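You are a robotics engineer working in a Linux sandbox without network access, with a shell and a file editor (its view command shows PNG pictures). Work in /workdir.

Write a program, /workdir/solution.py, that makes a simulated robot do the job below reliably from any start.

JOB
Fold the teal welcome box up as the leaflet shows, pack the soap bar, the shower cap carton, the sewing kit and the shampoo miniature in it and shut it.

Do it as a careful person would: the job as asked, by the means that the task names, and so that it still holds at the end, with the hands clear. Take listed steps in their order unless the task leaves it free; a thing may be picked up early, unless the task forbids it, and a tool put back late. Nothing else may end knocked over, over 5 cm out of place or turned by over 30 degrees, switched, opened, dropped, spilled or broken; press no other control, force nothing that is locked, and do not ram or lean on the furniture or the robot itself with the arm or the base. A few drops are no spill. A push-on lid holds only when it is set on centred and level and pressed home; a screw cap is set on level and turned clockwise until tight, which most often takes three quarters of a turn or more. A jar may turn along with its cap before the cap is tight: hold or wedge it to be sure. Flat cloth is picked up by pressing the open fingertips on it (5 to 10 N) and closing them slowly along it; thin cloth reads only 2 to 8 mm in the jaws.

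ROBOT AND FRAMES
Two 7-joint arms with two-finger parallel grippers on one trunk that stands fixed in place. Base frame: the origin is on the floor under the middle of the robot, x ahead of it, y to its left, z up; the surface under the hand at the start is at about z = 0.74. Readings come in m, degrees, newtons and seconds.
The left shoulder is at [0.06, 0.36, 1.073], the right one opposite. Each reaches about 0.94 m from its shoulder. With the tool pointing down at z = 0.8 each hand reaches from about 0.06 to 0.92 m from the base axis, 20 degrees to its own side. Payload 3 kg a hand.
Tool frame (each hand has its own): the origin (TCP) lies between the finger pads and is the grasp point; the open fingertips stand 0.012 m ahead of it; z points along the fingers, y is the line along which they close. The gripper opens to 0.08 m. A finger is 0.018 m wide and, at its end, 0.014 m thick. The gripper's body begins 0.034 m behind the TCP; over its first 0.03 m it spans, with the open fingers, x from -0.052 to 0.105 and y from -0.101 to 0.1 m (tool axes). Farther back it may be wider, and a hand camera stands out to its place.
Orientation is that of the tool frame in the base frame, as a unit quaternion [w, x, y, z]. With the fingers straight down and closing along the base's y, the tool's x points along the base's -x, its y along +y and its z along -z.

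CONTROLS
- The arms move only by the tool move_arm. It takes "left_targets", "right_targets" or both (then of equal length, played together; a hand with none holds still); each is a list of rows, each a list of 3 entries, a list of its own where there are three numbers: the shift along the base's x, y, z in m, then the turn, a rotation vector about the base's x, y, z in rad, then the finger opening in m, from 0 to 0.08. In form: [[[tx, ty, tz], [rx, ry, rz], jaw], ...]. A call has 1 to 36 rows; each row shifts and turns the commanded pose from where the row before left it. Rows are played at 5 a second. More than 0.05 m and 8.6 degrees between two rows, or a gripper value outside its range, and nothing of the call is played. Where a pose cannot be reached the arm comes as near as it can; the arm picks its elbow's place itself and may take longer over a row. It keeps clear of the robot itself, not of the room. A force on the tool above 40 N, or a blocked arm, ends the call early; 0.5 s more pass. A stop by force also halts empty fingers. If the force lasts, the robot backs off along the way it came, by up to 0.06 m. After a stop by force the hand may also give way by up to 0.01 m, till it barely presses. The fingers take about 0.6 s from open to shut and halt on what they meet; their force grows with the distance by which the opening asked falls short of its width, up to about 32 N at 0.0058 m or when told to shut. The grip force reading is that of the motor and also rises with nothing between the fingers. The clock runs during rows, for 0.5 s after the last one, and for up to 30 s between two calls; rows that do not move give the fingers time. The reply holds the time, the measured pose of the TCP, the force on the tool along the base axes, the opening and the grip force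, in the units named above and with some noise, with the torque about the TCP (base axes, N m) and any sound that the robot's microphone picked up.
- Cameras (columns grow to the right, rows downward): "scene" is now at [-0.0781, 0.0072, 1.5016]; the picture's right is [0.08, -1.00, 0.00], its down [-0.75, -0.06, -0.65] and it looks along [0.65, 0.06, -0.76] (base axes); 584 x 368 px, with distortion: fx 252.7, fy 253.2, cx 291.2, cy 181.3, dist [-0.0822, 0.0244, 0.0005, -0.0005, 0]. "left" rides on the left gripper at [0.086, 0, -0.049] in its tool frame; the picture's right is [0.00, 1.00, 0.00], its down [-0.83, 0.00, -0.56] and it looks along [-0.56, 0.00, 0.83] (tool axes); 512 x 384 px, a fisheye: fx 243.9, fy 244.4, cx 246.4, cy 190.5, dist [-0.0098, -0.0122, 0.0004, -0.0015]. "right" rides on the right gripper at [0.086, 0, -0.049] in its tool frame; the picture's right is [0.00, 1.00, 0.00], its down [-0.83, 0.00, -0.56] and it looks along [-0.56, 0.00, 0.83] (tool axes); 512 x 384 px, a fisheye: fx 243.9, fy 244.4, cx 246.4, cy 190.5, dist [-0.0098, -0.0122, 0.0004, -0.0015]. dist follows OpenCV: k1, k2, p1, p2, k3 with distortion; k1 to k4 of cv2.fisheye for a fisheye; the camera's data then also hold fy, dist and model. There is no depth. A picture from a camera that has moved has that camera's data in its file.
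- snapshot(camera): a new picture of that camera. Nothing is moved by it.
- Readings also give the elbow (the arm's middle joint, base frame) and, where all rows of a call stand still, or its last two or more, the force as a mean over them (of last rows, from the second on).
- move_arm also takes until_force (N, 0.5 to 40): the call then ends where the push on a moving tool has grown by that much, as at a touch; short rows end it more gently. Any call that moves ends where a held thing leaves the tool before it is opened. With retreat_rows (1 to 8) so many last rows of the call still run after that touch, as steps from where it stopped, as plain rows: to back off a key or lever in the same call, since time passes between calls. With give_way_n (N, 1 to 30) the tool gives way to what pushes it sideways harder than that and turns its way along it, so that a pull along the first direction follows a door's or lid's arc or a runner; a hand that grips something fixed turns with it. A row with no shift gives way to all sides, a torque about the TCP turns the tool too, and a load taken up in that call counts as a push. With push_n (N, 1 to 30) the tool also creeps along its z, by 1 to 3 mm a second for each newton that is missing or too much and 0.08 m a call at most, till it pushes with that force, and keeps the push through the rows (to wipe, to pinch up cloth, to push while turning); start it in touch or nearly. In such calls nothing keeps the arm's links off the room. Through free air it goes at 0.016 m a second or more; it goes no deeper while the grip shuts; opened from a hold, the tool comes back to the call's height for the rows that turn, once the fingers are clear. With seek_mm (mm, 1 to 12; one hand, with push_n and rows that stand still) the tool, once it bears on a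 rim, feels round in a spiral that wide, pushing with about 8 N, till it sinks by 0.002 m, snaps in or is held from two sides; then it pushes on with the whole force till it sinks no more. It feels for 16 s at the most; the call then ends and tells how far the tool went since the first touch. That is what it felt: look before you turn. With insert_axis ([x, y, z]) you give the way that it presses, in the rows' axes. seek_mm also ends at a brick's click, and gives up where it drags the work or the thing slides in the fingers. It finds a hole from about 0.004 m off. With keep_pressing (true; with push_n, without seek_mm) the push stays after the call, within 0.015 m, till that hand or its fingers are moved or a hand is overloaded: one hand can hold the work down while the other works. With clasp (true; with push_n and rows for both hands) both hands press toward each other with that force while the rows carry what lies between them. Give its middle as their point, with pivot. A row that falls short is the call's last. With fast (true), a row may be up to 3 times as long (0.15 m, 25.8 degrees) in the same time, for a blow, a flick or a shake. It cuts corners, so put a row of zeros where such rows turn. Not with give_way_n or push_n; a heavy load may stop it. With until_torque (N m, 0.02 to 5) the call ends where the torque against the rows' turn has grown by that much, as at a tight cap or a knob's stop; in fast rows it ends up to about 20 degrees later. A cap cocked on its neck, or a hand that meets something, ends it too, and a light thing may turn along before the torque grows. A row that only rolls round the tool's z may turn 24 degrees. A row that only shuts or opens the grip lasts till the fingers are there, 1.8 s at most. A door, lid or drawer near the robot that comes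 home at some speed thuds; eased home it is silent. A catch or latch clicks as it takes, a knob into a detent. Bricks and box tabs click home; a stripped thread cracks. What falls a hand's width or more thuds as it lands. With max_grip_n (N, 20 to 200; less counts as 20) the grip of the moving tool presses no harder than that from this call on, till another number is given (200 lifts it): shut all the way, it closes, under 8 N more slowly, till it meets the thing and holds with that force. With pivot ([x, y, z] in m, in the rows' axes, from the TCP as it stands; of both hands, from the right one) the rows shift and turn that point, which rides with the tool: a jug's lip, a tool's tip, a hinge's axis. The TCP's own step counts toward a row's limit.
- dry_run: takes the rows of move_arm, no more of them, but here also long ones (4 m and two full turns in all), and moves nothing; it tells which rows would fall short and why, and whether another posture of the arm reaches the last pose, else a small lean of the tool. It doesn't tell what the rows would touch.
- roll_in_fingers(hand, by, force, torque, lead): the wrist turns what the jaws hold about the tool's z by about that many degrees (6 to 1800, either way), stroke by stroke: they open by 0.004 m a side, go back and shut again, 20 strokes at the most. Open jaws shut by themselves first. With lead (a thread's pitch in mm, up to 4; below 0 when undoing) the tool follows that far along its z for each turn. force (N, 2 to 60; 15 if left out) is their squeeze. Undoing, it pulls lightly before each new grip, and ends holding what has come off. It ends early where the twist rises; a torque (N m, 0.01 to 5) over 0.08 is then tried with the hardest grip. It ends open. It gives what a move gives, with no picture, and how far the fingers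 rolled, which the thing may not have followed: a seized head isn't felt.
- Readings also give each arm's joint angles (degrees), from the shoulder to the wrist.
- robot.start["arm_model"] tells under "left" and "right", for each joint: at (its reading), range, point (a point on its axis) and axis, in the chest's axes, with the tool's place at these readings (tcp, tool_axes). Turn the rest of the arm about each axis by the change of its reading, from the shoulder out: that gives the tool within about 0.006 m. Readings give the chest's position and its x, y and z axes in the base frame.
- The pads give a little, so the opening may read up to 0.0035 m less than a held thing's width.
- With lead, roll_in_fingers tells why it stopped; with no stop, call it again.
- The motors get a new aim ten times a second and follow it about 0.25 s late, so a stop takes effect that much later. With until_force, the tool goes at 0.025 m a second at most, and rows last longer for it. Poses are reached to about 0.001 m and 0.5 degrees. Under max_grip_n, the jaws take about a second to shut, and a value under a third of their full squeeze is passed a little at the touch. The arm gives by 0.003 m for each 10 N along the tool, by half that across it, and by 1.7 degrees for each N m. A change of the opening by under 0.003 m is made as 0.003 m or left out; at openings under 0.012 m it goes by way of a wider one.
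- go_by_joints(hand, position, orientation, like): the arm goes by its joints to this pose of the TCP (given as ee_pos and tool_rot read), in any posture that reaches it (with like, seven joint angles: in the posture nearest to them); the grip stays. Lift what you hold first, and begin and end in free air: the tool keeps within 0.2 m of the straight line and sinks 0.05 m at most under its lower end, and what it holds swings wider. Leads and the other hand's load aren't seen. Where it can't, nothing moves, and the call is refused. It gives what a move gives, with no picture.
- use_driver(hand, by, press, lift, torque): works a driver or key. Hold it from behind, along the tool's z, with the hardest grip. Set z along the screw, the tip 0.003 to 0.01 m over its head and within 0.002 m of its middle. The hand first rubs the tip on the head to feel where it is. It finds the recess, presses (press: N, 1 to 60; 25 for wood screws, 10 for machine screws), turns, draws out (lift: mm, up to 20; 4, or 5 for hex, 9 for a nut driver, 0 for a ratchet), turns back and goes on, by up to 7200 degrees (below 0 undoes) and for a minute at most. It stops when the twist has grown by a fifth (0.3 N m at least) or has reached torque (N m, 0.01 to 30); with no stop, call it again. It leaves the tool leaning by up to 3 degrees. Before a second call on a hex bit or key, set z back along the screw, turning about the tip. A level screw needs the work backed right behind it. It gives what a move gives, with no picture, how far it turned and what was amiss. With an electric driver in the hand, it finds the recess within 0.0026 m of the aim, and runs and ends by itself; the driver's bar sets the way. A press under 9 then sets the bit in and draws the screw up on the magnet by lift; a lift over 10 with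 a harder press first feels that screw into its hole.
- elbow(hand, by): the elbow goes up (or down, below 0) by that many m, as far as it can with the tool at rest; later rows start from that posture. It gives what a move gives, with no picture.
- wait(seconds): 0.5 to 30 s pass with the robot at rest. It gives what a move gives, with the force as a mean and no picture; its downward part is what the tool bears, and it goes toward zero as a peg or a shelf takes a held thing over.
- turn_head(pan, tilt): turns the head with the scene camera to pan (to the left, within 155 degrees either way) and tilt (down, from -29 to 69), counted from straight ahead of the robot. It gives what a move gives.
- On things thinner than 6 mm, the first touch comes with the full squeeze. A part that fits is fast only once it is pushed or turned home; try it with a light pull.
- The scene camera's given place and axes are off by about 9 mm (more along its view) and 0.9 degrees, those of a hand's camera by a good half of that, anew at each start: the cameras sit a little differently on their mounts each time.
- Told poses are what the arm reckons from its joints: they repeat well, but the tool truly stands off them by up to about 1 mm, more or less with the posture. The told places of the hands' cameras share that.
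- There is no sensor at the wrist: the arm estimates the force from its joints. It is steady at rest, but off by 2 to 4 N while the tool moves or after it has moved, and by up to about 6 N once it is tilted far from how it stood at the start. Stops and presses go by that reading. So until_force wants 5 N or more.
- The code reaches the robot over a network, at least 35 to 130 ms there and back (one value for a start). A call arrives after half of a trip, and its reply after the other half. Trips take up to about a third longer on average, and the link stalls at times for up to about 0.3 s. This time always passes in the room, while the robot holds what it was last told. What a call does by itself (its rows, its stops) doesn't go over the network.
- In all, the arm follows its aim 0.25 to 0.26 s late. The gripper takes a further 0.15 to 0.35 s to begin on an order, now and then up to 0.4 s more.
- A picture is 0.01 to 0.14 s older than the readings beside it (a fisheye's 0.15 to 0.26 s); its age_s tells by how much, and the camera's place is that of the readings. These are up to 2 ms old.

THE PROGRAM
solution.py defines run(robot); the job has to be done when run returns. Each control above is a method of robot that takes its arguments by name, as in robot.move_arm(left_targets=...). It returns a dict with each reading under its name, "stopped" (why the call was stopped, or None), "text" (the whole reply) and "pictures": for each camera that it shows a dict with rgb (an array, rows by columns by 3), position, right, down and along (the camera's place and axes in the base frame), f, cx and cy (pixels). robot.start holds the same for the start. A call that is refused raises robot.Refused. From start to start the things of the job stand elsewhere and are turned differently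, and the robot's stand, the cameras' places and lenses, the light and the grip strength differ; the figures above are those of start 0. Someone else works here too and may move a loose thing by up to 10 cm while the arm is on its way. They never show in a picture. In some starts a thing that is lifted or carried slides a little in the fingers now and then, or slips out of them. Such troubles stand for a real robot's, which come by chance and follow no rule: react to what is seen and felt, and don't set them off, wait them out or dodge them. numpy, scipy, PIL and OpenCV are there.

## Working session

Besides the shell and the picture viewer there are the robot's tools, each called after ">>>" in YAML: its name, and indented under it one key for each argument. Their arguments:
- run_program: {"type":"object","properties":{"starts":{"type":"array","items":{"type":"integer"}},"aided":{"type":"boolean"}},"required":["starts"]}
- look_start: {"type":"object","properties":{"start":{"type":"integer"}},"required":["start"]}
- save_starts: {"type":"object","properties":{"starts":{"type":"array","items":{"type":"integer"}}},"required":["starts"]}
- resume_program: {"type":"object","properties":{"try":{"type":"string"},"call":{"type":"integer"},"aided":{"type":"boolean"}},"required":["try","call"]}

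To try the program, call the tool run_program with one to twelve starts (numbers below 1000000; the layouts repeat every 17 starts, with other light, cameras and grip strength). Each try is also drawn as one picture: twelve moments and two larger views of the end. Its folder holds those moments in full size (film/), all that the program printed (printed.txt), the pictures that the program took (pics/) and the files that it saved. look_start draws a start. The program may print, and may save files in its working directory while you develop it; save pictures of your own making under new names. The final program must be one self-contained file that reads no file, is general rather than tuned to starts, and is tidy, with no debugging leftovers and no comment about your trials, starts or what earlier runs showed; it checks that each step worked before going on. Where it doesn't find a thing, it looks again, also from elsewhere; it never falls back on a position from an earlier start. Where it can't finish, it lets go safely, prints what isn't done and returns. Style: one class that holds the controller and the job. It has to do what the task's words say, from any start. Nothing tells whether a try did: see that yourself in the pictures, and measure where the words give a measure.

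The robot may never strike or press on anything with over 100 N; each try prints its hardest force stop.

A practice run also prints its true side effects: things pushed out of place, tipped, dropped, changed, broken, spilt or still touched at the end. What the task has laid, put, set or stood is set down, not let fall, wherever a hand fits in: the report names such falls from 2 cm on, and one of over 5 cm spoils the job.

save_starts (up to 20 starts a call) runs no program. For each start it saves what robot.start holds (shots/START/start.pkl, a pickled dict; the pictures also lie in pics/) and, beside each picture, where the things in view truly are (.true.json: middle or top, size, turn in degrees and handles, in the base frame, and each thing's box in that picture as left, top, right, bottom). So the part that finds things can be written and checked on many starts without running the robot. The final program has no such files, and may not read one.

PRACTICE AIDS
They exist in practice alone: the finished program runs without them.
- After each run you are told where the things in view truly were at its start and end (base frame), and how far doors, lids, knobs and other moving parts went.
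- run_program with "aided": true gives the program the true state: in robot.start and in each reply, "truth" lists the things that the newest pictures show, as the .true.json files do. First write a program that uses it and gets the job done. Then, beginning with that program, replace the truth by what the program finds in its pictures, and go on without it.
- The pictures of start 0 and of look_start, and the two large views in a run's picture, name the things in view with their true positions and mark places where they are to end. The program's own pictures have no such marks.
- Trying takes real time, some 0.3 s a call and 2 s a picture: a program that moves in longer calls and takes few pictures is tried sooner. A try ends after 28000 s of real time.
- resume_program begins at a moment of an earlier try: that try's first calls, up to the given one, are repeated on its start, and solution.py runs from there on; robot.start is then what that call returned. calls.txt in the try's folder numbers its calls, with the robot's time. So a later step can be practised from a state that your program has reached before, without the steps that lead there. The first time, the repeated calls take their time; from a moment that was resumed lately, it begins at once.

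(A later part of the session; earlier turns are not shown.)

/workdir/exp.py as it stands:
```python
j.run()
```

```bash
cd /workdir && sed -n 880,1220p final.py
```

```text
    def pinch(self, q, lean, inward, jaw, most=20):
        """A step of the fingers at the front, with time for the jaws to follow. Card that gives under the grip ends a call early."""
        track, blocked = [self.front(q, lean + d, inward, jaw) for d in (0.1, -0.1, 0.1, 0)], 0
        while not self.play({'left': track}, step=3, max_grip_n=most):
            blocked += 1 if 'held thing' in self.last['text'] else 4
            if blocked > 7:
                self.grip('left', 80)
                raise RuntimeError('the fingers were stopped at the front wall')

    def lock_front(self, short):
        """Pinches the inner wall shut at its foot, then pushes it down until both tabs click into their slots. Leaning outward in the
        pinch lifts tabs that drag on the base. A front that was rolled before is taken short, as it slips sooner from the inner finger."""
        h = 'left'
        self.straddle(120, 28 - short, 8, 1, 4 - short / 2)
        self.release('right')
        self.park('right')
        self.straddle(135, 31 - short, 4, 1, 3 - short / 2)
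        self.straddle(142, 36 - short, 0, 1, 3 - short / 2)
        for jaw, z in ((31 - 0.62 * short, 8), (27.9, 4.5), (24, 4.5), (20, 4.5), (16, 4.5), (12, 4.5), (0, 5)):
            self.pinch((1.5 - max(jaw, 10), z), 0, max(jaw, 10) / 2, jaw, 200 if jaw < 25 else 20)
        for lean in (5, 10, 0, -6, 6, 12, 0):
            if self.width(h) > 13:
                self.pinch((-6, 5.5), lean, 0, 0, 200)
        for _ in range(3):
            if self.clicks < 2 and self.width(h) < 14:
                self.grip(h, 17)
                self.play({h: [self.front((-3.4, 13), 0, 0, None)]}, step=3)
                self.grip(h, 0, max_grip_n=20)
                for z, lean in ((7, 0), (6, -4), (5, -8), (4, -12)):
                    if self.clicks < 2:
                        self.pinch((-3.4, z), lean, 0, 0)
        self.play({h: [self.front((-3.4, 11), 0, 0, 0)]}, step=3)
        self.grip(h, 80)

    def take(self, name, item, across, size, margin):
        """Brings a hand's open fingers down round a thing; gives that hand and its pose over the box, or None if they land on something."""
        x, y, az = ITEMS[name][3]

        def grasp(z, jaw=None):
            return np.r_[item[:2], self.table + item[3] + z + TIP], rot('z', item[2] + across + flip) @ FLIP, jaw

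        def inside(z):
            return self.at((*([x, y] - 19 * ray(az)), z), az, 0, across + spin)

        options = {}
        for h, flip, spin in itertools.product(HANDS, (0, 180), (90, -90)):
            turn = abs(wrap(self.box[2] + az + spin - item[2] - flip))
            options[h, flip, spin] = self.room(h, [grasp(6), inside(10)]) - turn / 30 + 15 * (h == 'left')
        h, flip, spin = max(options, key=options.get)
        self.park(OTHER[h])
        self.travel(h, grasp(50, size + 2 * margin), grasp(6), inside(10))
        before, item = item, self.spot(h, self.picture(h), name, item[:2])
        if item is None or np.linalg.norm(item[:2] - before[:2]) > 9 or abs(sin(item[2] - before[2])) > 0.3:
            raise RuntimeError('it is not where it was')
        item[2] = before[2] + wrap(2 * (item[2] - before[2])) / 2
        self.follow(h, [grasp(50), grasp(24)])
        return (h, inside(55)) if self.play({h: [grasp(5.5)]}, step=3, until_force=10) else None

    def carry(self, name, item, others):
        """Takes a thing by its width, or by its length where others lie too near, and sets it down in the box short of its place."""
        length, width = ITEMS[name][:2]

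        def leeway(across, size, margin):
            fingers = [(x, s * (size / 2 + margin + y)) for x in (-9, 0, 9) for y in (0, FINGER) for s in (1, -1)]
            fingers = placed(fingers, item[:3] + [0, 0, across])
            return min([2] + [(abs((fingers - pose[:2]) @ rot('z', pose[2])[:2, :2]) - np.divide(ITEMS[other][:2], 2)).max(1).min()
                              for other, pose in others.items()])

        grips = [(across, size, margin) for margin in (8, 3.5) for across, size in ((0, width), (90, length)) if not across or 'shampoo' not in name]
        for across, size, margin in sorted(grips, key=lambda grip: -leeway(*grip)):
            if taken := self.take(name, item, across, size, margin):
                break
        else:
            raise RuntimeError('the fingers found no room beside it')
        h, (end, R, _) = taken
        self.grip(h, 0, max_grip_n=20)
        way = end[:2] - item[:2]
        near = item[:2] + way * max(0, 1 - 170 / np.linalg.norm(way))
        level = self.table + TIP + max(38, item[3] + 17)
        try:
            for pose in (np.r_[item[:2], level], None, None), (np.r_[near, level], R, None), (np.r_[near, end[2]], R, None), (end, R, None):
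                for tries_left in range(3, -1, -1):
                    if abs(self.width(h) - size) > 5 or not tries_left:
                        raise RuntimeError('it was missed or lost, or the hand was stopped')
                    if self.play({h: [pose]}, step=20):
                        break
        finally:
            self.seen[name] = self.pos(h)[:2]
            self.set_down(h)

    def set_down(self, h):
        """Lowers what the hand holds until it rests, lets go and lifts clear."""
        if self.width(h) > 8:
            for z, step in ((24, 5), (14, 2), (7.5, 1.5)):
                self.shift(h, [0, 0, min(0, self.table + TIP + z - self.p[h][2])], step=step, until_force=7)
            self.grip(h, min(self.width(h) + 8, 80))
        self.shift(h, [0, 0, 50], max_grip_n=200)

    def push(self, name, back, aside):
        """Pushes a thing on to its place with the shut fingers; it lies back from that place and aside of it."""
        _, width, _, (x, y, az) = ITEMS[name]

        def track(spin):
            return [self.at((*([x, y] - (width / 2 + gap) * ray(az) - aside * ray(az + 90)), z), az, 0, spin, 0, 0)
                    for gap, z in ((back + 22, 30), (back + 22, 9), (13, 9), (19, 9), (19, 70))]

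        h, spin = max(itertools.product(HANDS, (90, -90)), key=lambda way: min(self.room(way[0], track(way[1])), 12) + (way[0] == 'left'))
        poses = track(spin)
        self.park(OTHER[h])
        self.travel(h, *poses)
        self.follow(h, poses[1:2], step=4, until_force=10)
        self.follow(h, poses[2:], step=5)
        self.seen[name] = self.world(x, y, 0)[:2]

    def lid(self, t, r, above=0.):
        """The point at r along the lid and above its outer face, as y and z, when it has swung by t in all."""
        bend = max(min(t / 2, 10), t - 90)
        return [59.1, 1.5] + 40.9 * ray(t - bend) + r * ray(t) + above * ray(t - 90)

    def swing_lid(self, aim):
        """The left hand holds the front wall's top at aim while the right raises the lid by its flap and pushes it over. With the right's
        rear finger as a stop behind the box, the left tucks the flap in; its spring then keeps the lid shut."""
        h = 'right'

        def clamp(t, flap, jaw=None):
            return self.at((0, *(self.lid(t, 108.4) + 12 * ray(t + flap))), 90, 90 - t - flap, spin, 0, jaw)

        def push(t):
            if t < 72:
                return self.at((0, *(self.lid(t, 109.9, 1.5) - 20 * ray(72))), 90, 37, spin, 40, 52)
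            if t < 143:
                return self.at((0, *self.lid(t, np.interp(t, [72, 100, 143], [90, 85, 56]), 1.5)), 90, 37, spin, 40, 52)
            return self.at((0, *self.lid(t, 42, 1.5)), 90, 37, spin, 26, 52)

        def pivot(lean):
            return self.at((0, 61.6, 27), 90, lean, spin, -26, 52)

        def tuck(y, z):
            return self.at((0, y, z), -90, 45, 0, 8.7, 50)

        def path():
            return [clamp(0, 75, 40), clamp(65, 62), push(30), push(90), push(160), pivot(22)]

        rooms = {}
        for spin in (90, -90):
            rooms[spin] = self.room(h, path())
        spin = max(rooms, key=rooms.get)
        low, R, _ = push(30)
        low = low + rot('z', self.box[2]) @ [0, 25, 0]
        self.park(h)
        self.hold('left', (0, aim), -90, lean=45, jaw=50, force=20, z=45)
        if self.angle['back wall'] + self.angle['lid'] < 28:
            self.travel(h, *path())
            self.grip(h, 0, max_grip_n=20)
            if not 1.2 < self.width(h) < 6:
                raise RuntimeError('the lid flap was missed')
            self.follow(h, [clamp(t, 75 - t / 5) for t in range(5, 66, 5)])
            self.wait(8)
            self.follow(h, [clamp(t, 62) for t in range(60, 29, -5)])
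            self.grip(h, 52)
            self.shift(h, self.ori(h) @ [0, 0, -35])
        else:
            self.hover(h, (low, R, 52), *path()[2:])
        self.follow(h, [(low + [0, 0, 80], R, None), (low, R, None)])
        self.follow(h, [push(t) for t in (*range(30, 143, 4), 145, 148)])
        self.release('left', 0)
        self.follow('left', [tuck(-90, 75), tuck(-90, 100)])
        self.follow(h, [push(t) for t in (152, 156, 158)])
        self.follow('left', [tuck(-74, 95), tuck(-59, 79)], step=10)
        self.follow('left', [tuck(-56.5, 76), tuck(-48.5, 69.5), tuck(-42.7, 67.6), tuck(-38.5, 67.6)], step=2)
        self.play({h: [pivot(lean) for lean in (35, 33, 31, 29)], 'left': [tuck(-39, 64.6), tuck(-39.5, 62.6)]})
        self.follow('left', [tuck(-50, 62.6)], step=2)
        self.follow('left', [tuck(-110, 115)])
        self.follow(h, [pivot(lean) for lean in (27, 25, 23)])
        self.shift(h, rot('z', self.box[2]) @ [0, 5, 16], step=2)
        self.park(h)

    def let_go(self):
        """Opens the jaws a little where they hold something, then takes both hands up and away."""
        for h in HANDS:
            self.loosen(h)
            self.release(h)
        for h in HANDS + HANDS:
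            with contextlib.suppress(RuntimeError):
                self.park(h)

    # ---- the job

    def survey(self):
        for h in HANDS:
            self.park(h)
        for pan, tilt in ((None, None), (0, 45), (-25, 45), (25, 45)):
            if pan is not None:
                self.last = self.robot.turn_head(pan=pan, tilt=tilt)
            pic = self.picture('scene')
            self.box = pose = self.search([pic])
            if pose is not None:
                self.chart(pic, pose)
                self.locate('right')
                self.chart(pic, pose)
                return
        raise RuntimeError('the box is not in sight')

    def raise_sides(self):
        def hindrance(h, side):
            s = SIGN[side]
            room = max(self.room(h, [self.at((x * s, 0, 3), 90 - 90 * s, lean, spin, 45) for x, lean in ((72, 4), (40, -8), (40, -33))])
                       for spin in (90, -90))
            return (self.crowding('edge', [(160 * s, 0)], self.box, 15) + self.crowding('things', [(170 * s, 0)], self.box, 20)
                    + self.crowding('tall', [(207 * s, 32), (207 * s, -32), (96 * s, 115), (96 * s, -115)], self.box, 40)
                    + 3 * max(0, 12 - room) + 8 * (h == 'left') - 10 * self.angle[side + ' side'] - s)

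        todo = list(SIGN)
        while todo:
            h, side = min(itertools.product(HANDS, todo), key=lambda choice: hindrance(*choice))
            s = SIGN[side]
            todo.remove(side)
            self.park(OTHER[h])
            if h == 'left':
                self.locate(h)
            self.set_panel(h, side + ' side', 91, (96.5 * s, 0), 90 - 90 * s, 41.2, push=4)
            self.park('left')
            self.slide(s, self.workplace(-s * len(todo)), 12, side + ' side')
        self.park('right')
        self.locate('left')
        self.park('left')

    def fold_ears(self):
        for h, end, t, angle, y, lean in (('right', 'back', 1, 122, -128, 15), ('left', 'front', -1, 124, 140, 30)):
            names = {'%s %s ear' % (side, end): s for side, s in SIGN.items()}
            for more in (0, 5, 10, None):
                todo = [name for name in names if self.angle[name] < (78 if t > 0 else 82)]
                if not todo:
                    break
                if more is None:
                    raise RuntimeError('the %s does not stay in' % todo[0])
                self.park(h)
                self.hold(OTHER[h], (0, y), -90 * t, lean)
                for name in todo:
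                    self.fold_ear(h, names[name], t, angle + more)
                self.release(OTHER[h])
                self.park(OTHER[h])
                self.locate(h, *todo)

    def roll_front(self):
        """The front is kinked at the wall's top, so that a pad gets under its edge, then raised, rolled over and locked."""
        self.front_spin = min((90, -90), key=lambda spin: cos(self.box[2] - 90 + spin))
        for tries_left in range(9, -1, -1):
            if self.angle['front wall'] >= 15:
                break
            if not tries_left:
                raise RuntimeError('the front wall does not rise')
            kinked = 1.9 * self.angle['front wall'] + self.angle['wall top'] + 0.85 * self.angle['inner wall'] > 9.5
            self.hover('left', self.front((110, 130), 6, 0, 40))
            self.hold('right', (0, 35 if kinked else 140), 90, jaw=40 if kinked else 70)
            with reported('front wall'):
                self.break_front() if kinked else self.fold_panel('left', (0, -100.2), -90, 45.8, 0, 40, 8)
            self.release('right')
            self.park('right')
            self.locate('left', *['front wall'] * int(kinked), 'wall top')
        sprung = self.angle['wall top'] + self.angle['inner wall'] > 70
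        self.catch_front() if sprung else self.raise_front()
        self.angle.update({name: 90 for name in NAMES if name.endswith('side')})
        self.lock_front(5 * sprung)
        if self.clicks < 2:
            raise RuntimeError('the tabs did not click')
        self.angle.update(dict.fromkeys(('front wall', 'wall top', 'inner wall', 'left front ear', 'right front ear'), 90.))

    def level_front(self):
        self.hold('left', (0, -64.5), -90, lean=0, z=45)
        self.release('left')
        self.park('left')

    def raise_lid_rim(self):
        self.locate('right')
        for side, s in SIGN.items():
            self.set_panel('right', side + ' lid wing', 93, (92.5 * s, 165), 90 - 90 * s, 32.2)
        self.set_panel('right', 'lid flap', 55, (0, 208.4), 90, 31.6)
        self.put_back()

    def pack(self):
        for name, (_, _, _, (x, y, az)) in ITEMS.items():
            for tries_left in range(7, -1, -1):
                item, others = self.seek(name)
                lies = self.local(np.r_[item[:2], 0])
                back, aside, _ = rot('z', -az) @ ([x, y, 0] - lies)
                in_line = item[3] < 8 and abs(aside) < 14 and -15 < back < 32 and abs(cos(item[2] - self.box[2] - az)) < 0.45
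                if in_line and back < 6 or tries_left < 3 and abs(lies[0]) < 80 and abs(lies[1]) < 42 and item[3] < 23:
                    break
                if not tries_left:
                    raise RuntimeError('the %s is not in the box' % name)
                with reported(name):
                    self.push(name, back, aside) if in_line else self.carry(name, item, others)
        self.park('right')
        self.locate('left')

    def shut(self):
        for tries_left in range(3, -1, -1):
            if self.angle['back wall'] + self.angle['lid'] > 160:
                self.angle['lid flap'] = 86
                self.hold('left', (0, -59), -90, lean=0, force=12, z=45)
                self.release('left')
                self.locate('left', 'back wall', 'lid')
                if self.angle['back wall'] + self.angle['lid'] > 174:
                    return self.park('left')
            elif tries_left:
                if self.angle['back wall'] + self.angle['lid'] < 60 and self.astray(self.workplace(), 30):
                    self.put_back()
                    self.locate('left')
                self.swing_lid(next(self.aims))
                self.locate('left', 'back wall', 'lid')
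        raise RuntimeError('the lid does not stay shut')

    def run(self):
        """Does the steps in turn. After a trouble it lets go, looks at the panels that were in hand and takes the step up again."""
        steps = [('find the box', self.survey, None),
                 ('raise the sides', self.raise_sides, ['left side', 'right side']),
                 ('turn the ears in', self.fold_ears, []),
                 ('roll the front wall over', self.roll_front, ['front wall', 'wall top', 'inner wall']),
                 ("press the front wall's top level", self.level_front, []),
                 ("raise the lid's wings and flap", self.raise_lid_rim, []),
                 ('pack the four things', self.pack, []),
                 ('shut the lid', self.shut, ['back wall', 'lid'])]
        for k, (title, step, panels) in enumerate(steps):
            for attempt in range(4):
                try:
                    if attempt and panels is not None:
                        self.locate('left', *panels)
                    step()
                    break
                except Exception as trouble:
                    print('Trouble while trying to %s: %s.' % (title, trouble))
                    self.let_go()
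            else:
                print('Not done: %s.' % ', '.join(title for title, _, _ in steps[k:]))
                return
        print('The box is folded, packed and shut.')


def run(robot):
    Job(robot).run()
```

```bash
cd /workdir && cat dev.py && cat summ.sh && cat fake.py && ls runs | tail -40; nproc
```

```text
"""Logging subclass: vision drives, the truth (when there) is only compared; with FIX it overrides gross errors."""
import sys, numpy as np, traceback, pickle, time, builtins, os, cv2
from lib import rz
np.set_printoptions(precision=1, suppress=True, linewidth=160)
FIX=False
AB={'left side':'LS','right side':'RS','left front ear':'lfe','right front ear':'rfe','left back ear':'lbe','right back ear':'rbe','front wall':'FW','wall top':'WT','inner wall':'IW','back wall':'BW','lid':'LID','left lid wing':'lw','right lid wing':'rw','lid flap':'FLAP'}
PIV={'right side':(96.5,0),'left side':(-96.5,0),'back wall':(0,59.1),'front wall':(0,-59.2),'':(0,0)}
def named(truth): return {t['name'].replace('teal welcome box','').strip():t for t in truth}
def wrap(a): return (a+180)%360-180
def pose_of(T):
    A=[];P=[]
    for n,q in PIV.items():
        if n in T: A.append(q); P.append(np.array(T[n].get('pivot',T[n]['centre'])[:2])*1000)
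    if len(A)<2 and '' not in T: return None
    A=np.array(A);P=np.array(P); yaw=T['']['yaw'] if '' in T else 0
    if len(A)>2 or '' not in T:
        a=A-A.mean(0); p=P-P.mean(0); yaw=np.degrees(np.arctan2((a[:,0]*p[:,1]-a[:,1]*p[:,0]).sum(),(a*p).sum()))
    return np.r_[(P-A@rz(yaw)[:2,:2].T).mean(0),yaw]
def slim(pic): return {k:(cv2.imencode('.png',v)[1] if k=='rgb' else v) for k,v in pic.items() if k not in('colour','valid','teal','dye')}
def make(Job):
    class Dev(Job):
        def note(s):
            for l in s.last['text'].split('\n'):
                if l and not l.startswith(('time_s','left_','right_','chest','head','left joints','right joints','stops so')) and 'changed by as much' not in l: print('   !',s.n(),l[:100])
        def let_go(s):
            t=sys.exc_info()[1]; print('   ',repr(t)[:60],[(f.name,f.lineno) for f in traceback.extract_tb(t.__traceback__)[1:]]); Job.let_go(s)
        def play(s,*a,**k): r=Job.play(s,*a,**k); s.note(); return r
        def posture(s,*a): s.lastq=Job.posture(s,*a); return s.lastq
        def hover(s,h,*poses):
            Job.hover(s,h,*poses); q,room=s.lastq; got=np.array(s.last[h+'_joint angles'])
            if room<7 or abs(got-q).max()>25: print('   posture',s.n(),[f.name for f in traceback.extract_stack()[-5:-1] if f.name not in('travel','<module>','w')],h,q.round(),'room %.0f'%room,got.round())
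        def adjust(s,*a): r=Job.adjust(s,*a); s.nfound=r[2]; s.mis=[]; return r
        def misfit(s,*a): r=Job.misfit(s,*a); s.mis.append(r); return r
        def n(s): return '#%d'%(s.robot._c[0])
        def picture(s,cam):
            pic=Job.picture(s,cam); pic['T']=named(s.robot.reply.get('truth',[])); return pic
        def keep(s,kind,pics,**k):
            with open('looks.pkl','ab') as f: pickle.dump(dict(kind=kind,n=s.n(),pics=[slim(p) for p in pics],mount=dict(s.mount),white=dict(s.white),**k),f)
            s.kept+=1
        def chart(s,pic,pose): s.keep('chart',[pic],pose=pose,box=s.box); Job.chart(s,pic,pose)
        def fit(s,h,pics,pose,names=()):
            if pose is None: return False
            T={}
            for p in pics: T.update(p['T'])
            if T and len(pics)>1 and (pose_of(T) is None or any(n not in T for n in names)): T={**named(s.robot.snapshot(camera='scene')['truth']),**T}
            s.keep('fit',pics,h=h,pose=pose.copy(),angle=dict(s.angle),names=names,T=T)
            ok=Job.fit(s,h,pics,pose,names); b=pose_of(T); e=np.zeros(3) if b is None else s.box-b; e[2]=wrap(e[2])
            err={n:s.angle[n]-T[n]['now'] for n in AB if n in T}
            bad=abs(e).max()>3 or any(abs(err.get(n,0))>5 for n in names)
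            print(s.n(),'L%d'%(s.kept-1),h[0],len(pics),'ok' if ok else 'NO','%d %d/%d'%(s.nfound,*(100*np.mean(s.mis,0))),'%.0f,%.0f,%.0f'%tuple(s.box),e if b is not None else '',
                  ' '.join('%s=%.0f/%s'%(AB[n],s.angle[n],'%.0f'%T[n]['now'] if n in T else '?') for n in AB if n in names or abs(err.get(n,0))>7),' '.join(getattr(s,'trace',[])),'<<<' if bad and ok else ''); s.trace=[]
            s.shown.update({AB[n]:T[n]['now'] for n in names if n in T})
            if FIX and ok and bad and b is not None: s.box=b; s.angle.update({n:T[n]['now'] for n in AB if n in T})
            return ok
        def spot(s,h,pic,name,near):
            if getattr(s,'lastpic',None) is pic: return Job.spot(s,h,pic,name,near)
            s.lastpic=pic; s.keep('item',[pic],h=h,name=name,near=near,box=s.box.copy()); x=Job.spot(s,h,pic,name,near); t=pic['T'].get(name); out=''
            if x is not None: out='%s local %s'%(x.round(),s.local(np.r_[x[:2],0])[:2].round())
            if t is not None:
                c=np.array(t['centre'])*1000
                out+=' truth %s'%c if x is None else ' err %s %.0f z%.0f tilt %s'%(rz(-t['yaw'])[:2,:2]@(x[:2]-c[:2]),wrap(2*(x[2]-t['yaw']))/2,x[3]-(c[2]-8.5-s.table),t.get('tilt'))
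            print(s.n(),'L%d'%(s.kept-1),name[:7],'NONE' if x is None else '',out); return x
        def log(s,tag,h=None):
            if tag.startswith('=='): return print(tag,s.n())
            B=rz(s.box[2]); out=''
            for k in ([h] if h else ('left','right')):
                out+=' %s %s F%s w%.1f g%.0f'%(k[0].upper(),s.local(s.pos(k)+s.ori(k)@[0,0,11.7]),np.int32(np.round(B.T@s.force(k))),s.width(k),s.squeeze(k))
            ch={}
            if 'truth' in s.robot.start and tag.startswith('T') or 'truth' in s.robot.start and tag in ('up','pinch 120','pinch 142','low','shut','over','tucked','lid','pressed'):
                T=named(s.robot.snapshot(camera='scene').get('truth',[])); ch={a:T[n]['now'] for n,a in AB.items() if n in T and abs(T[n]['now']-s.shown.get(a,0))>1.4}; s.shown.update(ch)
            if not tag.startswith('lift'): print(s.n(),tag+out,'|',' '.join('%s=%.0f'%c for c in ch.items()))
    def logged(name,callers,hand):
        f=getattr(Job,name)
        def w(s,*a,**k):
            c=sys._getframe(1).f_code.co_name
            if not callers: s.log('== '+name)
            r=f(s,*a,**k)
            if c in callers: s.log(('T' if callers[c] else '')+'%s.%s:%d'%(c[:5],name[:3],sys._getframe(1).f_lineno),hand or a[0])
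            return r
        setattr(Dev,name,w)
    for n in 'survey raise_sides fold_ears roll_front raise_lid_rim pack shut put_back'.split(): logged(n,{},None)
    logged('pinch',dict(straddle=1,lock_front=1,catch_front=1),'left')
    logged('grip',dict(lock_front=1,carry=0,swing_lid=0,set_down=0,slide=0),None)
    logged('follow',dict(swing_lid=1,raise_front=1,catch_front=1),None)
    logged('hold',dict(swing_lid=1,shut=1),None)
    return Dev
class Count:
    def __init__(s,r): s._r=r; s._c=[0]; s.start=r.start; s.Refused=r.Refused
    def __getattr__(s,k):
        f=getattr(s._r,k)
        def g(**kw):
            s._c[0]+=1
            try: s.reply=f(**kw)
            except s.Refused as e: print('   refused #%d'%s._c[0],k,str(e)[:110]); raise
            return s.reply
        return g
def main(Job,robot):
    f=open('log.txt','w'); p=builtins.print
    def pr(*a,**k): p(*a,**k,file=f); f.flush()
    builtins.print=pr
    j=make(Job)(Count(robot)); j.shown={}; j.kept=0; t0=time.time()
    try: exec(open('/workdir/exp.py').read(),dict(j=j,np=np,**{k:v for k,v in Job.__init__.__globals__.items() if k not in('np',)}))
    except Exception as e: print(repr(e),[(f.name,f.lineno) for f in traceback.extract_tb(e.__traceback__)[1:]])
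    print('end',j.n(),j.last['time_s'],'real %.0f'%(time.time()-t0)); builtins.print=p
def restore(j):
    """Takes up the state of the run whose calls.txt has this start's time; returns its name and call."""
    import glob,data
    t='%.1f s'%j.last['time_s']; hits=[]
    for d in sorted(glob.glob('/workdir/runs/0[89]*')+glob.glob('/workdir/runs/1*')):
        if not os.path.exists(d+'/looks.pkl') or not os.path.exists(d+'/calls.txt'): continue
        hits+=[(d,int(l.split()[0])) for l in open(d+'/calls.txt') if ' '+t in l and 'snapshot' not in l and (os.path.basename(d),int(l.split()[0])) in j.points]
    d,n=hits[0]; L=[l for l in data.looks(d) if int(l['n'][1:])<=n]
    def pics(l): j.white=dict(l['white']); return [j.develop(l.get('h','scene'),dict(p,rgb=cv2.imdecode(p['rgb'],1))) for p in l['pics']]
    l=[l for l in L if l['kind']=='chart'][-1]; j.box=l['box']; type(j).__mro__[1].chart(j,pics(l)[0],l['pose'])
    l=[l for l in L if l['kind']=='fit'][-1]; j.mount=dict(l['mount']); j.angle=dict(l['angle']); j.box=l['pose'].copy()
    type(j).__mro__[1].fit(j,l['h'],pics(l),l['pose'],l['names']); j.robot._c[0]=n
    print('restored',d,n,j.box); return os.path.basename(d),n
#!/bin/bash
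# summ.sh 084 : troubles, stops and postures in a batch
for d in runs/$1_start*; do echo "== ${d##*_} $(tail -1 $d/log.txt)"; grep -E "^The |Trouble|Not done|Error|posture|refused| NO |NONE|<<<|   ! " $d/log.txt | grep -vE "held thing left|heard: click|folded, packed|slipped off the pad" | sed -E 's/the force on the tool passed its limit at //; s/\(the readings.*//; s/  +/ /g' | cut -c1-150; done
"""Dry check against a robot that only follows its rows. usage: fake.py layout..."""
import pickle,numpy as np,sys,lib,dev,solution,lay,os,data,time
from solution import *
from scipy.spatial.transform import Rotation as Rot
OLD={data.number(d)%17:d for d in data.runs('runs/07*')}
class F:
    Refused=KeyError
    def __init__(s,N):
        s.start=pickle.load(open(f'shots/{N}/start.pkl','rb')); s.d=dict(s.start); s.d['text']='';s.d['stopped']=None
        if N in OLD: s.d['pictures']['scene']=data.first(OLD[N])['pic']
    def move_arm(s,**k):
        s.d=dict(s.d)
        for h in('left','right'):
            for t,w,j in k.get(h+'_targets',[]):
                assert np.linalg.norm(t)<=.05 and np.degrees(np.linalg.norm(w))<=8.6 and 0<=j<=.08,(t,w,j)
                s.d[h+'_ee_pos']=list(np.add(s.d[h+'_ee_pos'],t)); s.d[h+'_tool_rot']=lib.R2q(Rot.from_rotvec(w).as_matrix()@lib.q2R(s.d[h+'_tool_rot'])); s.d[h+'_grip_width']=max(j,s.least); s.d[h+'_grasp_force']=10; s.d[h+'_ft_force']=[0,0,25]; s.d['text']='click, click'
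        return s.d
    least=0.0027
    def go_by_joints(s,hand,position,orientation,like):
        s.d=dict(s.d); s.d[hand+'_ee_pos']=position; s.d[hand+'_tool_rot']=orientation; s.d[hand+'_joint angles']=like; return s.d
    def __getattr__(s,k): return lambda **kw: s.d
make=dev.make
for N in map(int,sys.argv[1:]):
    f=F(N); T=lay.things(N); where={n:np.r_[np.array(T[n]['centre'][:2])*1000,T[n]['yaw'],3.5] for n in ITEMS}; views=[]
    def make2(Job):
        D=make(Job)
        class E(D):
            def note(s): pass
            def fit(s,h,pics,pose,names=()):
                s.mount[h]=np.zeros(6)
                for n in names: s.angle[n]=14 if s.angle[n]<5 and 'ear' not in n and len(names)<2 else 30 if 'wall top' in names else 92
                return True
            def view(s,h,xy,bearing,away,height=160):
                t=time.time(); pic=D.view(s,h,xy,bearing,away,height); c=s.p[h][:2]+86*s.R[h][:2,0]-xy; b=np.degrees(np.arctan2(c[1],c[0]))
                views.append('%s%.0f/%.0f/%.0f'%(h[0],wrap(b-bearing),wrap(np.degrees(np.arctan2(s.R[h][1,0],s.R[h][0,0]))-b),np.linalg.norm(c)-away)+('(%.1fs)'%(time.time()-t) if time.time()-t>1.5 else '')); return pic
            def locate(s,h,*n): views.append('|'+','.join(dev.AB[k] for k in n)); D.locate(s,h,*n)
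            def keep(s,*a,**k): pass
            def spot(s,h,pic,n,near): return where[n].copy()
            def carry(s,n,i,o):
                f.least=0.034; D.carry(s,n,i,o); f.least=0.0027; x,y,az=ITEMS[n][3]; where[n]=np.r_[s.world(*([x,y]-19*ray(az)),0)[:2],s.box[2]+az+90,3]
            def push(s,n,*a):
                D.push(s,n,*a); x,y,az=ITEMS[n][3]; where[n][:2]=s.world(x,y,0)[:2]
        return E
    dev.make=make2
    dev.main(solution.Job,f)
    L=open('log.txt').read().split('\n'); print(N,'\n'.join([l for l in L if 'posture' in l or 'Trouble' in l or 'Error' in l or l.startswith('The ')][:8]+L[-2:-1]))
    print(' '.join(v if v[1:] not in('0/0/0','-0/0/0','0/-0/0','-0/-0/0','0/0/-0','-0/0/-0','0/-0/-0','-0/-0/-0') else '.' for v in views).replace('-0','0'))
082_start59
082_start60
082_start61
082_start62
083_start63
083_start64
083_start65
083_start66
083_start67
083_start68
083_start70
083_start71
083_start73
083_start75
083_start76
083_start77
084_start85
084_start86
084_start87
084_start88
084_start89
084_start90
084_start91
084_start92
084_start93
084_start94
084_start95
084_start96
085_start100
085_start101
085_start102
085_start103
085_start104
085_start105
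085_start106
085_start107
085_start108
085_start97
085_start98
085_start99
2
```

```bash
cd /workdir && for s in 85 88 92; do echo == $s; sed -n '/== shut/,$p' runs/084_start$s/log.txt | cut -c1-170; done; ls runs/085_start101; tail -75 runs/085_start101/calls.txt | cut -c1-200 | head -20
```

```text
== 85
== shut #933
#941 Tswing.hol:1026 L [ -0.3 -49.8  50.7] F[-1 -1 19] w50.5 g0 | WT=80
#946 swing.gri:1029 R [  0.5 211.1  13.2] F[ 4  0 -2] w3.0 g20 | 
#948 Tswing.fol:1032 R [  0.5 121.5 143. ] F[ 4  1 -2] w3.0 g21 | WT=84 IW=95 LID=13 FLAP=61
#951 Tswing.fol:1034 R [ -0.  190.7  82.1] F[2 2 0] w3.0 g21 | LID=2 FLAP=63
#952 swing.gri:1035 R [  0.2 190.1  82. ] F[ 1  0 -2] w52.1 g0 | 
#955 Tswing.fol:1039 R [  0.2 243.9  26.3] F[ 2  0 -2] w52.1 g0 | FLAP=57
#957 Tswing.fol:1040 R [-0.5 44.8 51.4] F[1 1 3] w52.1 g1 | lbe=90 rbe=90 BW=91 LID=56
#961 Tswing.fol:1042 L [  0.2 -97.1  93.4] F[-2  1  0] w50.5 g0 | 
#963 Tswing.fol:1043 R [-0.4 41.7 44.9] F[1 1 2] w52.1 g0 | LID=66
#965 Tswing.fol:1044 L [  0.6 -65.3  73. ] F[-1 -1 -1] w50.5 g0 | 
#967 Tswing.fol:1045 L [ -0.9 -46.9  61.3] F[-1 -6  2] w50.5 g0 | BW=84 LID=74 FLAP=103
#970 Tswing.fol:1047 L [  0.1 -55.5  56.1] F[-2  2  0] w50.5 g0 | BW=85 LID=81 FLAP=91
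#972 Tswing.fol:1048 L [  -0.4 -116.   107.9] F[-1  2  0] w50.5 g0 | 
#974 Tswing.fol:1049 R [-0.3 37.9 38.5] F[2 3 1] w52.1 g0 | LID=87
#985 L57 l 2 ok 494 7/0 521,-204,200 [0.5 0.2 0.2] lfe=78/90 BW=86/86 LID=90/87 FLAP=64/90  
#991 Tshut.hol:1172 L [ -0.4 -49.7  44.4] F[ 0 -3  9] w69.9 g0 | LID=93 FLAP=86
#1000 L58 l 2 ok 485 8/0 521,-205,200 [ 0.4  0.3 -0.1] lfe=79/90 FW=82/89 BW=87/87 LID=94/93  
The box is folded, packed and shut.
end #1002 1752.9 real 3205
== 88
== shut #819
#826 Tswing.hol:1026 L [  0.  -50.4  50.5] F[ 0 -1 17] w49.6 g0 | 
#831 swing.gri:1029 R [  0.3 211.4  13.8] F[0 0 2] w2.8 g20 | 
#833 Tswing.fol:1032 R [  0.9 121.5 143.6] F[ 0  1 -1] w2.8 g19 | LS=90 BW=52 LID=13 FLAP=62
#836 Tswing.fol:1034 R [ -0.2 190.9  82.3] F[0 1 0] w2.8 g19 | BW=26 LID=2 FLAP=64
#837 swing.gri:1035 R [  0.4 190.6  81.6] F[0 0 0] w52.1 g0 | 
#840 Tswing.fol:1039 R [  0.6 243.5  25.9] F[0 2 2] w52.1 g0 | FLAP=55
#842 Tswing.fol:1040 R [-0.2 44.7 52. ] F[2 2 7] w52.4 g1 | lbe=90 rbe=90 BW=91 LID=55
#846 Tswing.fol:1042 L [ -0.3 -96.4  93. ] F[ 1  0 -1] w49.6 g0 | 
#848 Tswing.fol:1043 R [ 0.1 41.4 44.5] F[0 2 5] w52.4 g1 | LID=66
#850 Tswing.fol:1044 L [  0.1 -65.5  72.5] F[1 1 1] w49.6 g0 | 
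#852 Tswing.fol:1045 L [ -1.  -46.2  61.5] F[ 1 -9  0] w49.6 g0 | BW=84 LID=74 FLAP=104
#855 Tswing.fol:1047 L [ -0.1 -55.1  56.1] F[1 1 0] w49.6 g0 | BW=85 LID=81 FLAP=91
#857 Tswing.fol:1048 L [  -0.3 -115.8  108.2] F[ 0  3 -2] w49.6 g0 | 
#859 Tswing.fol:1049 R [-0.  37.2 38.7] F[0 3 5] w52.1 g0 | LID=87
#870 L54 l 2 ok 473 7/0 497,-173,200 [-1.3  0.7 -0.4] BW=85/86 LID=102/87 FLAP=58/90  <<<
#877 Tshut.hol:1172 L [  0.1 -49.7  44.5] F[ 0 -1 10] w69.7 g0 | WT=81 LID=93 FLAP=86
#886 L55 l 2 ok 486 8/0 499,-174,200 [-0.4  0.7 -0.4] BW=88/87 LID=94/93  
The box is folded, packed and shut.
end #888 1533.3 real 2917
== 92
== shut #843
#851 Tswing.hol:1026 L [ -0.3 -50.5  50.7] F[ 2 -1 17] w50.3 g0 | 
#856 swing.gri:1029 R [  0.4 209.9  13.4] F[ 0 -2  1] w2.7 g19 | 
#858 Tswing.fol:1032 R [  0.9 122.2 142.7] F[ 3  2 -1] w2.7 g18 | WT=84 IW=94 BW=51 LID=13 FLAP=61
#861 Tswing.fol:1034 R [  0.1 190.3  81.2] F[ 1 -3 -1] w2.7 g18 | BW=26 LID=2 FLAP=63
#862 swing.gri:1035 R [ -0.7 190.7  82. ] F[1 1 0] w51.9 g0 | 
#865 Tswing.fol:1039 R [  0.5 243.8  25.7] F[1 0 2] w51.9 g0 | FLAP=54
#867 Tswing.fol:1040 R [-0.4 45.2 51.7] F[1 0 4] w52.3 g1 | lbe=90 rbe=90 BW=91 LID=55
#871 Tswing.fol:1042 L [ -0.2 -97.   92.8] F[ 1 -2 -1] w50.3 g0 | 
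#873 Tswing.fol:1043 R [-0.7 41.7 44.5] F[-2  2  5] w51.9 g1 | LID=66
#875 Tswing.fol:1044 L [  0.3 -65.2  72.7] F[ 1 -2  1] w50.3 g1 | FLAP=57
#877 Tswing.fol:1045 L [ -1.  -47.5  61.4] F[  1 -10   2] w50.3 g0 | BW=84 LID=75 FLAP=99
#880 Tswing.fol:1047 L [  0.2 -56.1  56.1] F[ 1 -1  0] w50.3 g0 | BW=86 LID=82 FLAP=91
#882 Tswing.fol:1048 L [   0.8 -116.1  108.1] F[ 0 -1 -1] w50.3 g0 | 
#884 Tswing.fol:1049 R [-0.1 37.7 38.4] F[0 1 4] w51.9 g0 | LID=88
#895 L52 l 2 ok 445 4/0 553,-199,197 [-0.2 -0.7 -0.5] BW=87/86 LID=100/88 FLAP=60/90  <<<
#902 Tshut.hol:1172 L [ -0.4 -49.3  44.5] F[ 2 -1 10] w70.2 g0 | LID=93 FLAP=86
#911 L53 l 2 ok 458 4/0 554,-200,197 [-0.1 -1.  -0.4] BW=88/87 LID=93/93  
The box is folded, packed and shut.
end #913 1524.4 real 2869
calls.txt
film
film.png
pics
printed.txt
solution.py
762 1406.2 s move_arm
763 1407.8 s move_arm
764 1411.3 s move_arm
765 1412.7 s move_arm
766 1414.5 s move_arm
767 1415.7 s move_arm
768 1416.9 s move_arm
769 1419.2 s move_arm
770 1420.4 s move_arm
771 1422.8 s go_by_joints
772 1424.0 s move_arm
773 1424.8 s move_arm
774 1428.5 s go_by_joints
775 1429.7 s move_arm
776 1429.7 s snapshot
777 1430.6 s move_arm
778 1433.4 s go_by_joints
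779 1433.5 s snapshot
780 1439.0 s move_arm
781 1442.8 s go_by_joints
```

```bash
cd /workdir && cat rep.py; cat data.py; cat vtest.py; cat /tmp/evalall.py
```

```text
"""Loads the pictures of an unlogged run."""
import glob,json,os,cv2,numpy as np,pickle
from vtest import *
def listing(d,cam): return sorted((int(os.path.basename(f).split('_')[0]),f) for f in glob.glob('runs/%s/pics/*_%s.png'%(d,cam)))
def load(j,cam,f):
    p=json.load(open(f[:-4]+'.json')); p=p.get('camera',p); p['rgb']=cv2.imread(f)[:,:,::-1].copy(); return j.develop(cam,p)
def ready(d):
    """A job with the maps and the left camera's mount of that run."""
    j=V(R); j.dbg={}; pic=load(j,'scene',listing(d,'scene')[-1][1]); j.box=pose=j.search([pic]); j.chart(pic,pose)
    return j
def calib(j,d,k=1,**angles):
    pics=[load(j,'left',f) for n,f in listing(d,'left')[k:k+3]]; pics=[load(j,'left',f) for n,f in listing(d,'left')[k:k+3]]
    j.angle.update({n:angles.get('sides',90) for n in NAMES if n.endswith('side')})
    return j.fit('left',pics,j.search(pics),['left side','right side'])
import pickle,glob,os,numpy as np
def looks(d):
    out=[]
    with open(d+'/looks.pkl','rb') as f:
        while True:
            try: out.append(pickle.load(f))
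            except EOFError: return out
def first(d):
    with open(d+'/looks.pkl','rb') as f: return pickle.load(f)
def runs(pat='runs/0[7-9]*'): return [d for d in sorted(glob.glob(pat)) if os.path.exists(d+'/looks.pkl')]
def number(d): return int(d.split('start')[-1])
"""Replays saved looks (new format). usage: vtest.py run idx... [-d] (-d draws /tmp/a.png)"""
import sys,time,pickle,numpy as np,cv2,data,dev
from solution import *
np.set_printoptions(precision=1,suppress=True,linewidth=200)
class R: start=pickle.load(open('/workdir/shots/7/start.pkl','rb'))
class V(Job):
    def debug(s,pic,*a): s.dbg[id(pic['rgb'])]=(pic,*a)
def draw(j,z=2):
    out=[]
    for pic,owner,spots,px,ac,miss,st in j.dbg.values():
        im=cv2.resize(pic['rgb'][:,:,::-1],None,fx=z,fy=z,interpolation=cv2.INTER_CUBIC)
        for p,m,s in zip(px,miss,st): cv2.circle(im,tuple(np.int32((p*z+(z-1)/2)*8)),10,(0,0,255) if s<.3 else (255,255,255) if abs(m)<.7 else (255,0,255) if m>0 else (0,255,255),-1,cv2.LINE_AA,3)
        out.append(im)
    return out
def pics_of(j,l):
    j.white=dict(l['white']); return [j.develop(l.get('h','scene'),dict(p,rgb=cv2.imdecode(p['rgb'],1))) for p in l['pics']]
def charted(L):
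    j=V(R); j.dbg={}; l=[l for l in L if l['kind']=='chart'][-1]; j.box=l['box']; j.chart(pics_of(j,l)[0],l['pose']); return j
def refit(j,l,mount=True):
    if mount: j.mount=dict(l['mount'])
    j.angle=dict(l['angle']); j.box=l['pose'].copy(); j.dbg={}; ok=j.fit(l['h'],pics_of(j,l),l['pose'],l['names']); b=dev.pose_of(l['T'])
    e=np.zeros(3) if b is None else j.box-b; e[2]=wrap(e[2]); return ok,e,{n:j.angle[n]-l['T'][n]['now'] for n in dev.AB if n in l['T']}
if __name__=='__main__':
    L=data.looks('runs/'+sys.argv[1]); j=V(R); ims=[]
    for i in [int(a) for a in sys.argv[2:] if a!='-d']:
        l=L[i]; ok,e,err=refit(j,l); print(i,l['h'],l['names'],ok,j.found,e,' '.join('%s=%.1f/%.1f'%(dev.AB[n],j.angle[n],l['T'][n]['now']) for n in err if n in l['names'] or abs(err[n])>1),j.mount[l['h']]); ims+=draw(j)
    if '-d' in sys.argv:
        while len(ims)%2: ims.append(ims[0]*0)
        cv2.imwrite('/tmp/a.png',np.vstack([np.hstack(ims[k:k+2]) for k in range(0,len(ims),2)]))
import sys; sys.path.insert(0,'/workdir')
from vtest import *
import collections
acc=collections.defaultdict(list)
pat=sys.argv[1] if len(sys.argv)>1 else 'runs/080*'
for d in data.runs(pat):
    L=[l for l in data.looks(d) if l['kind']=='fit']; j=V(R); M={}
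    for l in L[:24]:
        if l["angle"]["inner wall"]>90 and l["names"][:1]==("front wall",): break
        n=l['names']
        if len(l['pics'])<2 or any(k not in l['T'] for k in n): continue
        l['mount']=dict(M); ok,e,err=refit(j,l); M=dict(j.mount)
        if not ok: print('NO',d,n); continue
        e[:2]=rot('z',-j.box[2])[:2,:2]@e[:2]
        for k,v in zip('xya',e): acc[l['h'][0]+' '+k].append(v)
        for k in n:
            a=l['T'][k]['now']; acc[dev.AB[k][-2:].upper().replace('LS','S').replace('RS','S').replace('LW','W').replace('RW','W')+('<16' if a<16 else '<60' if a<60 else '')].append(err[k])
print('; '.join('%s n%d %.1f±%.1f[%.1f,%.1f]'%(k,len(v),np.median(v),np.std(v),min(v),max(v)) for k,v in sorted(acc.items())))
```

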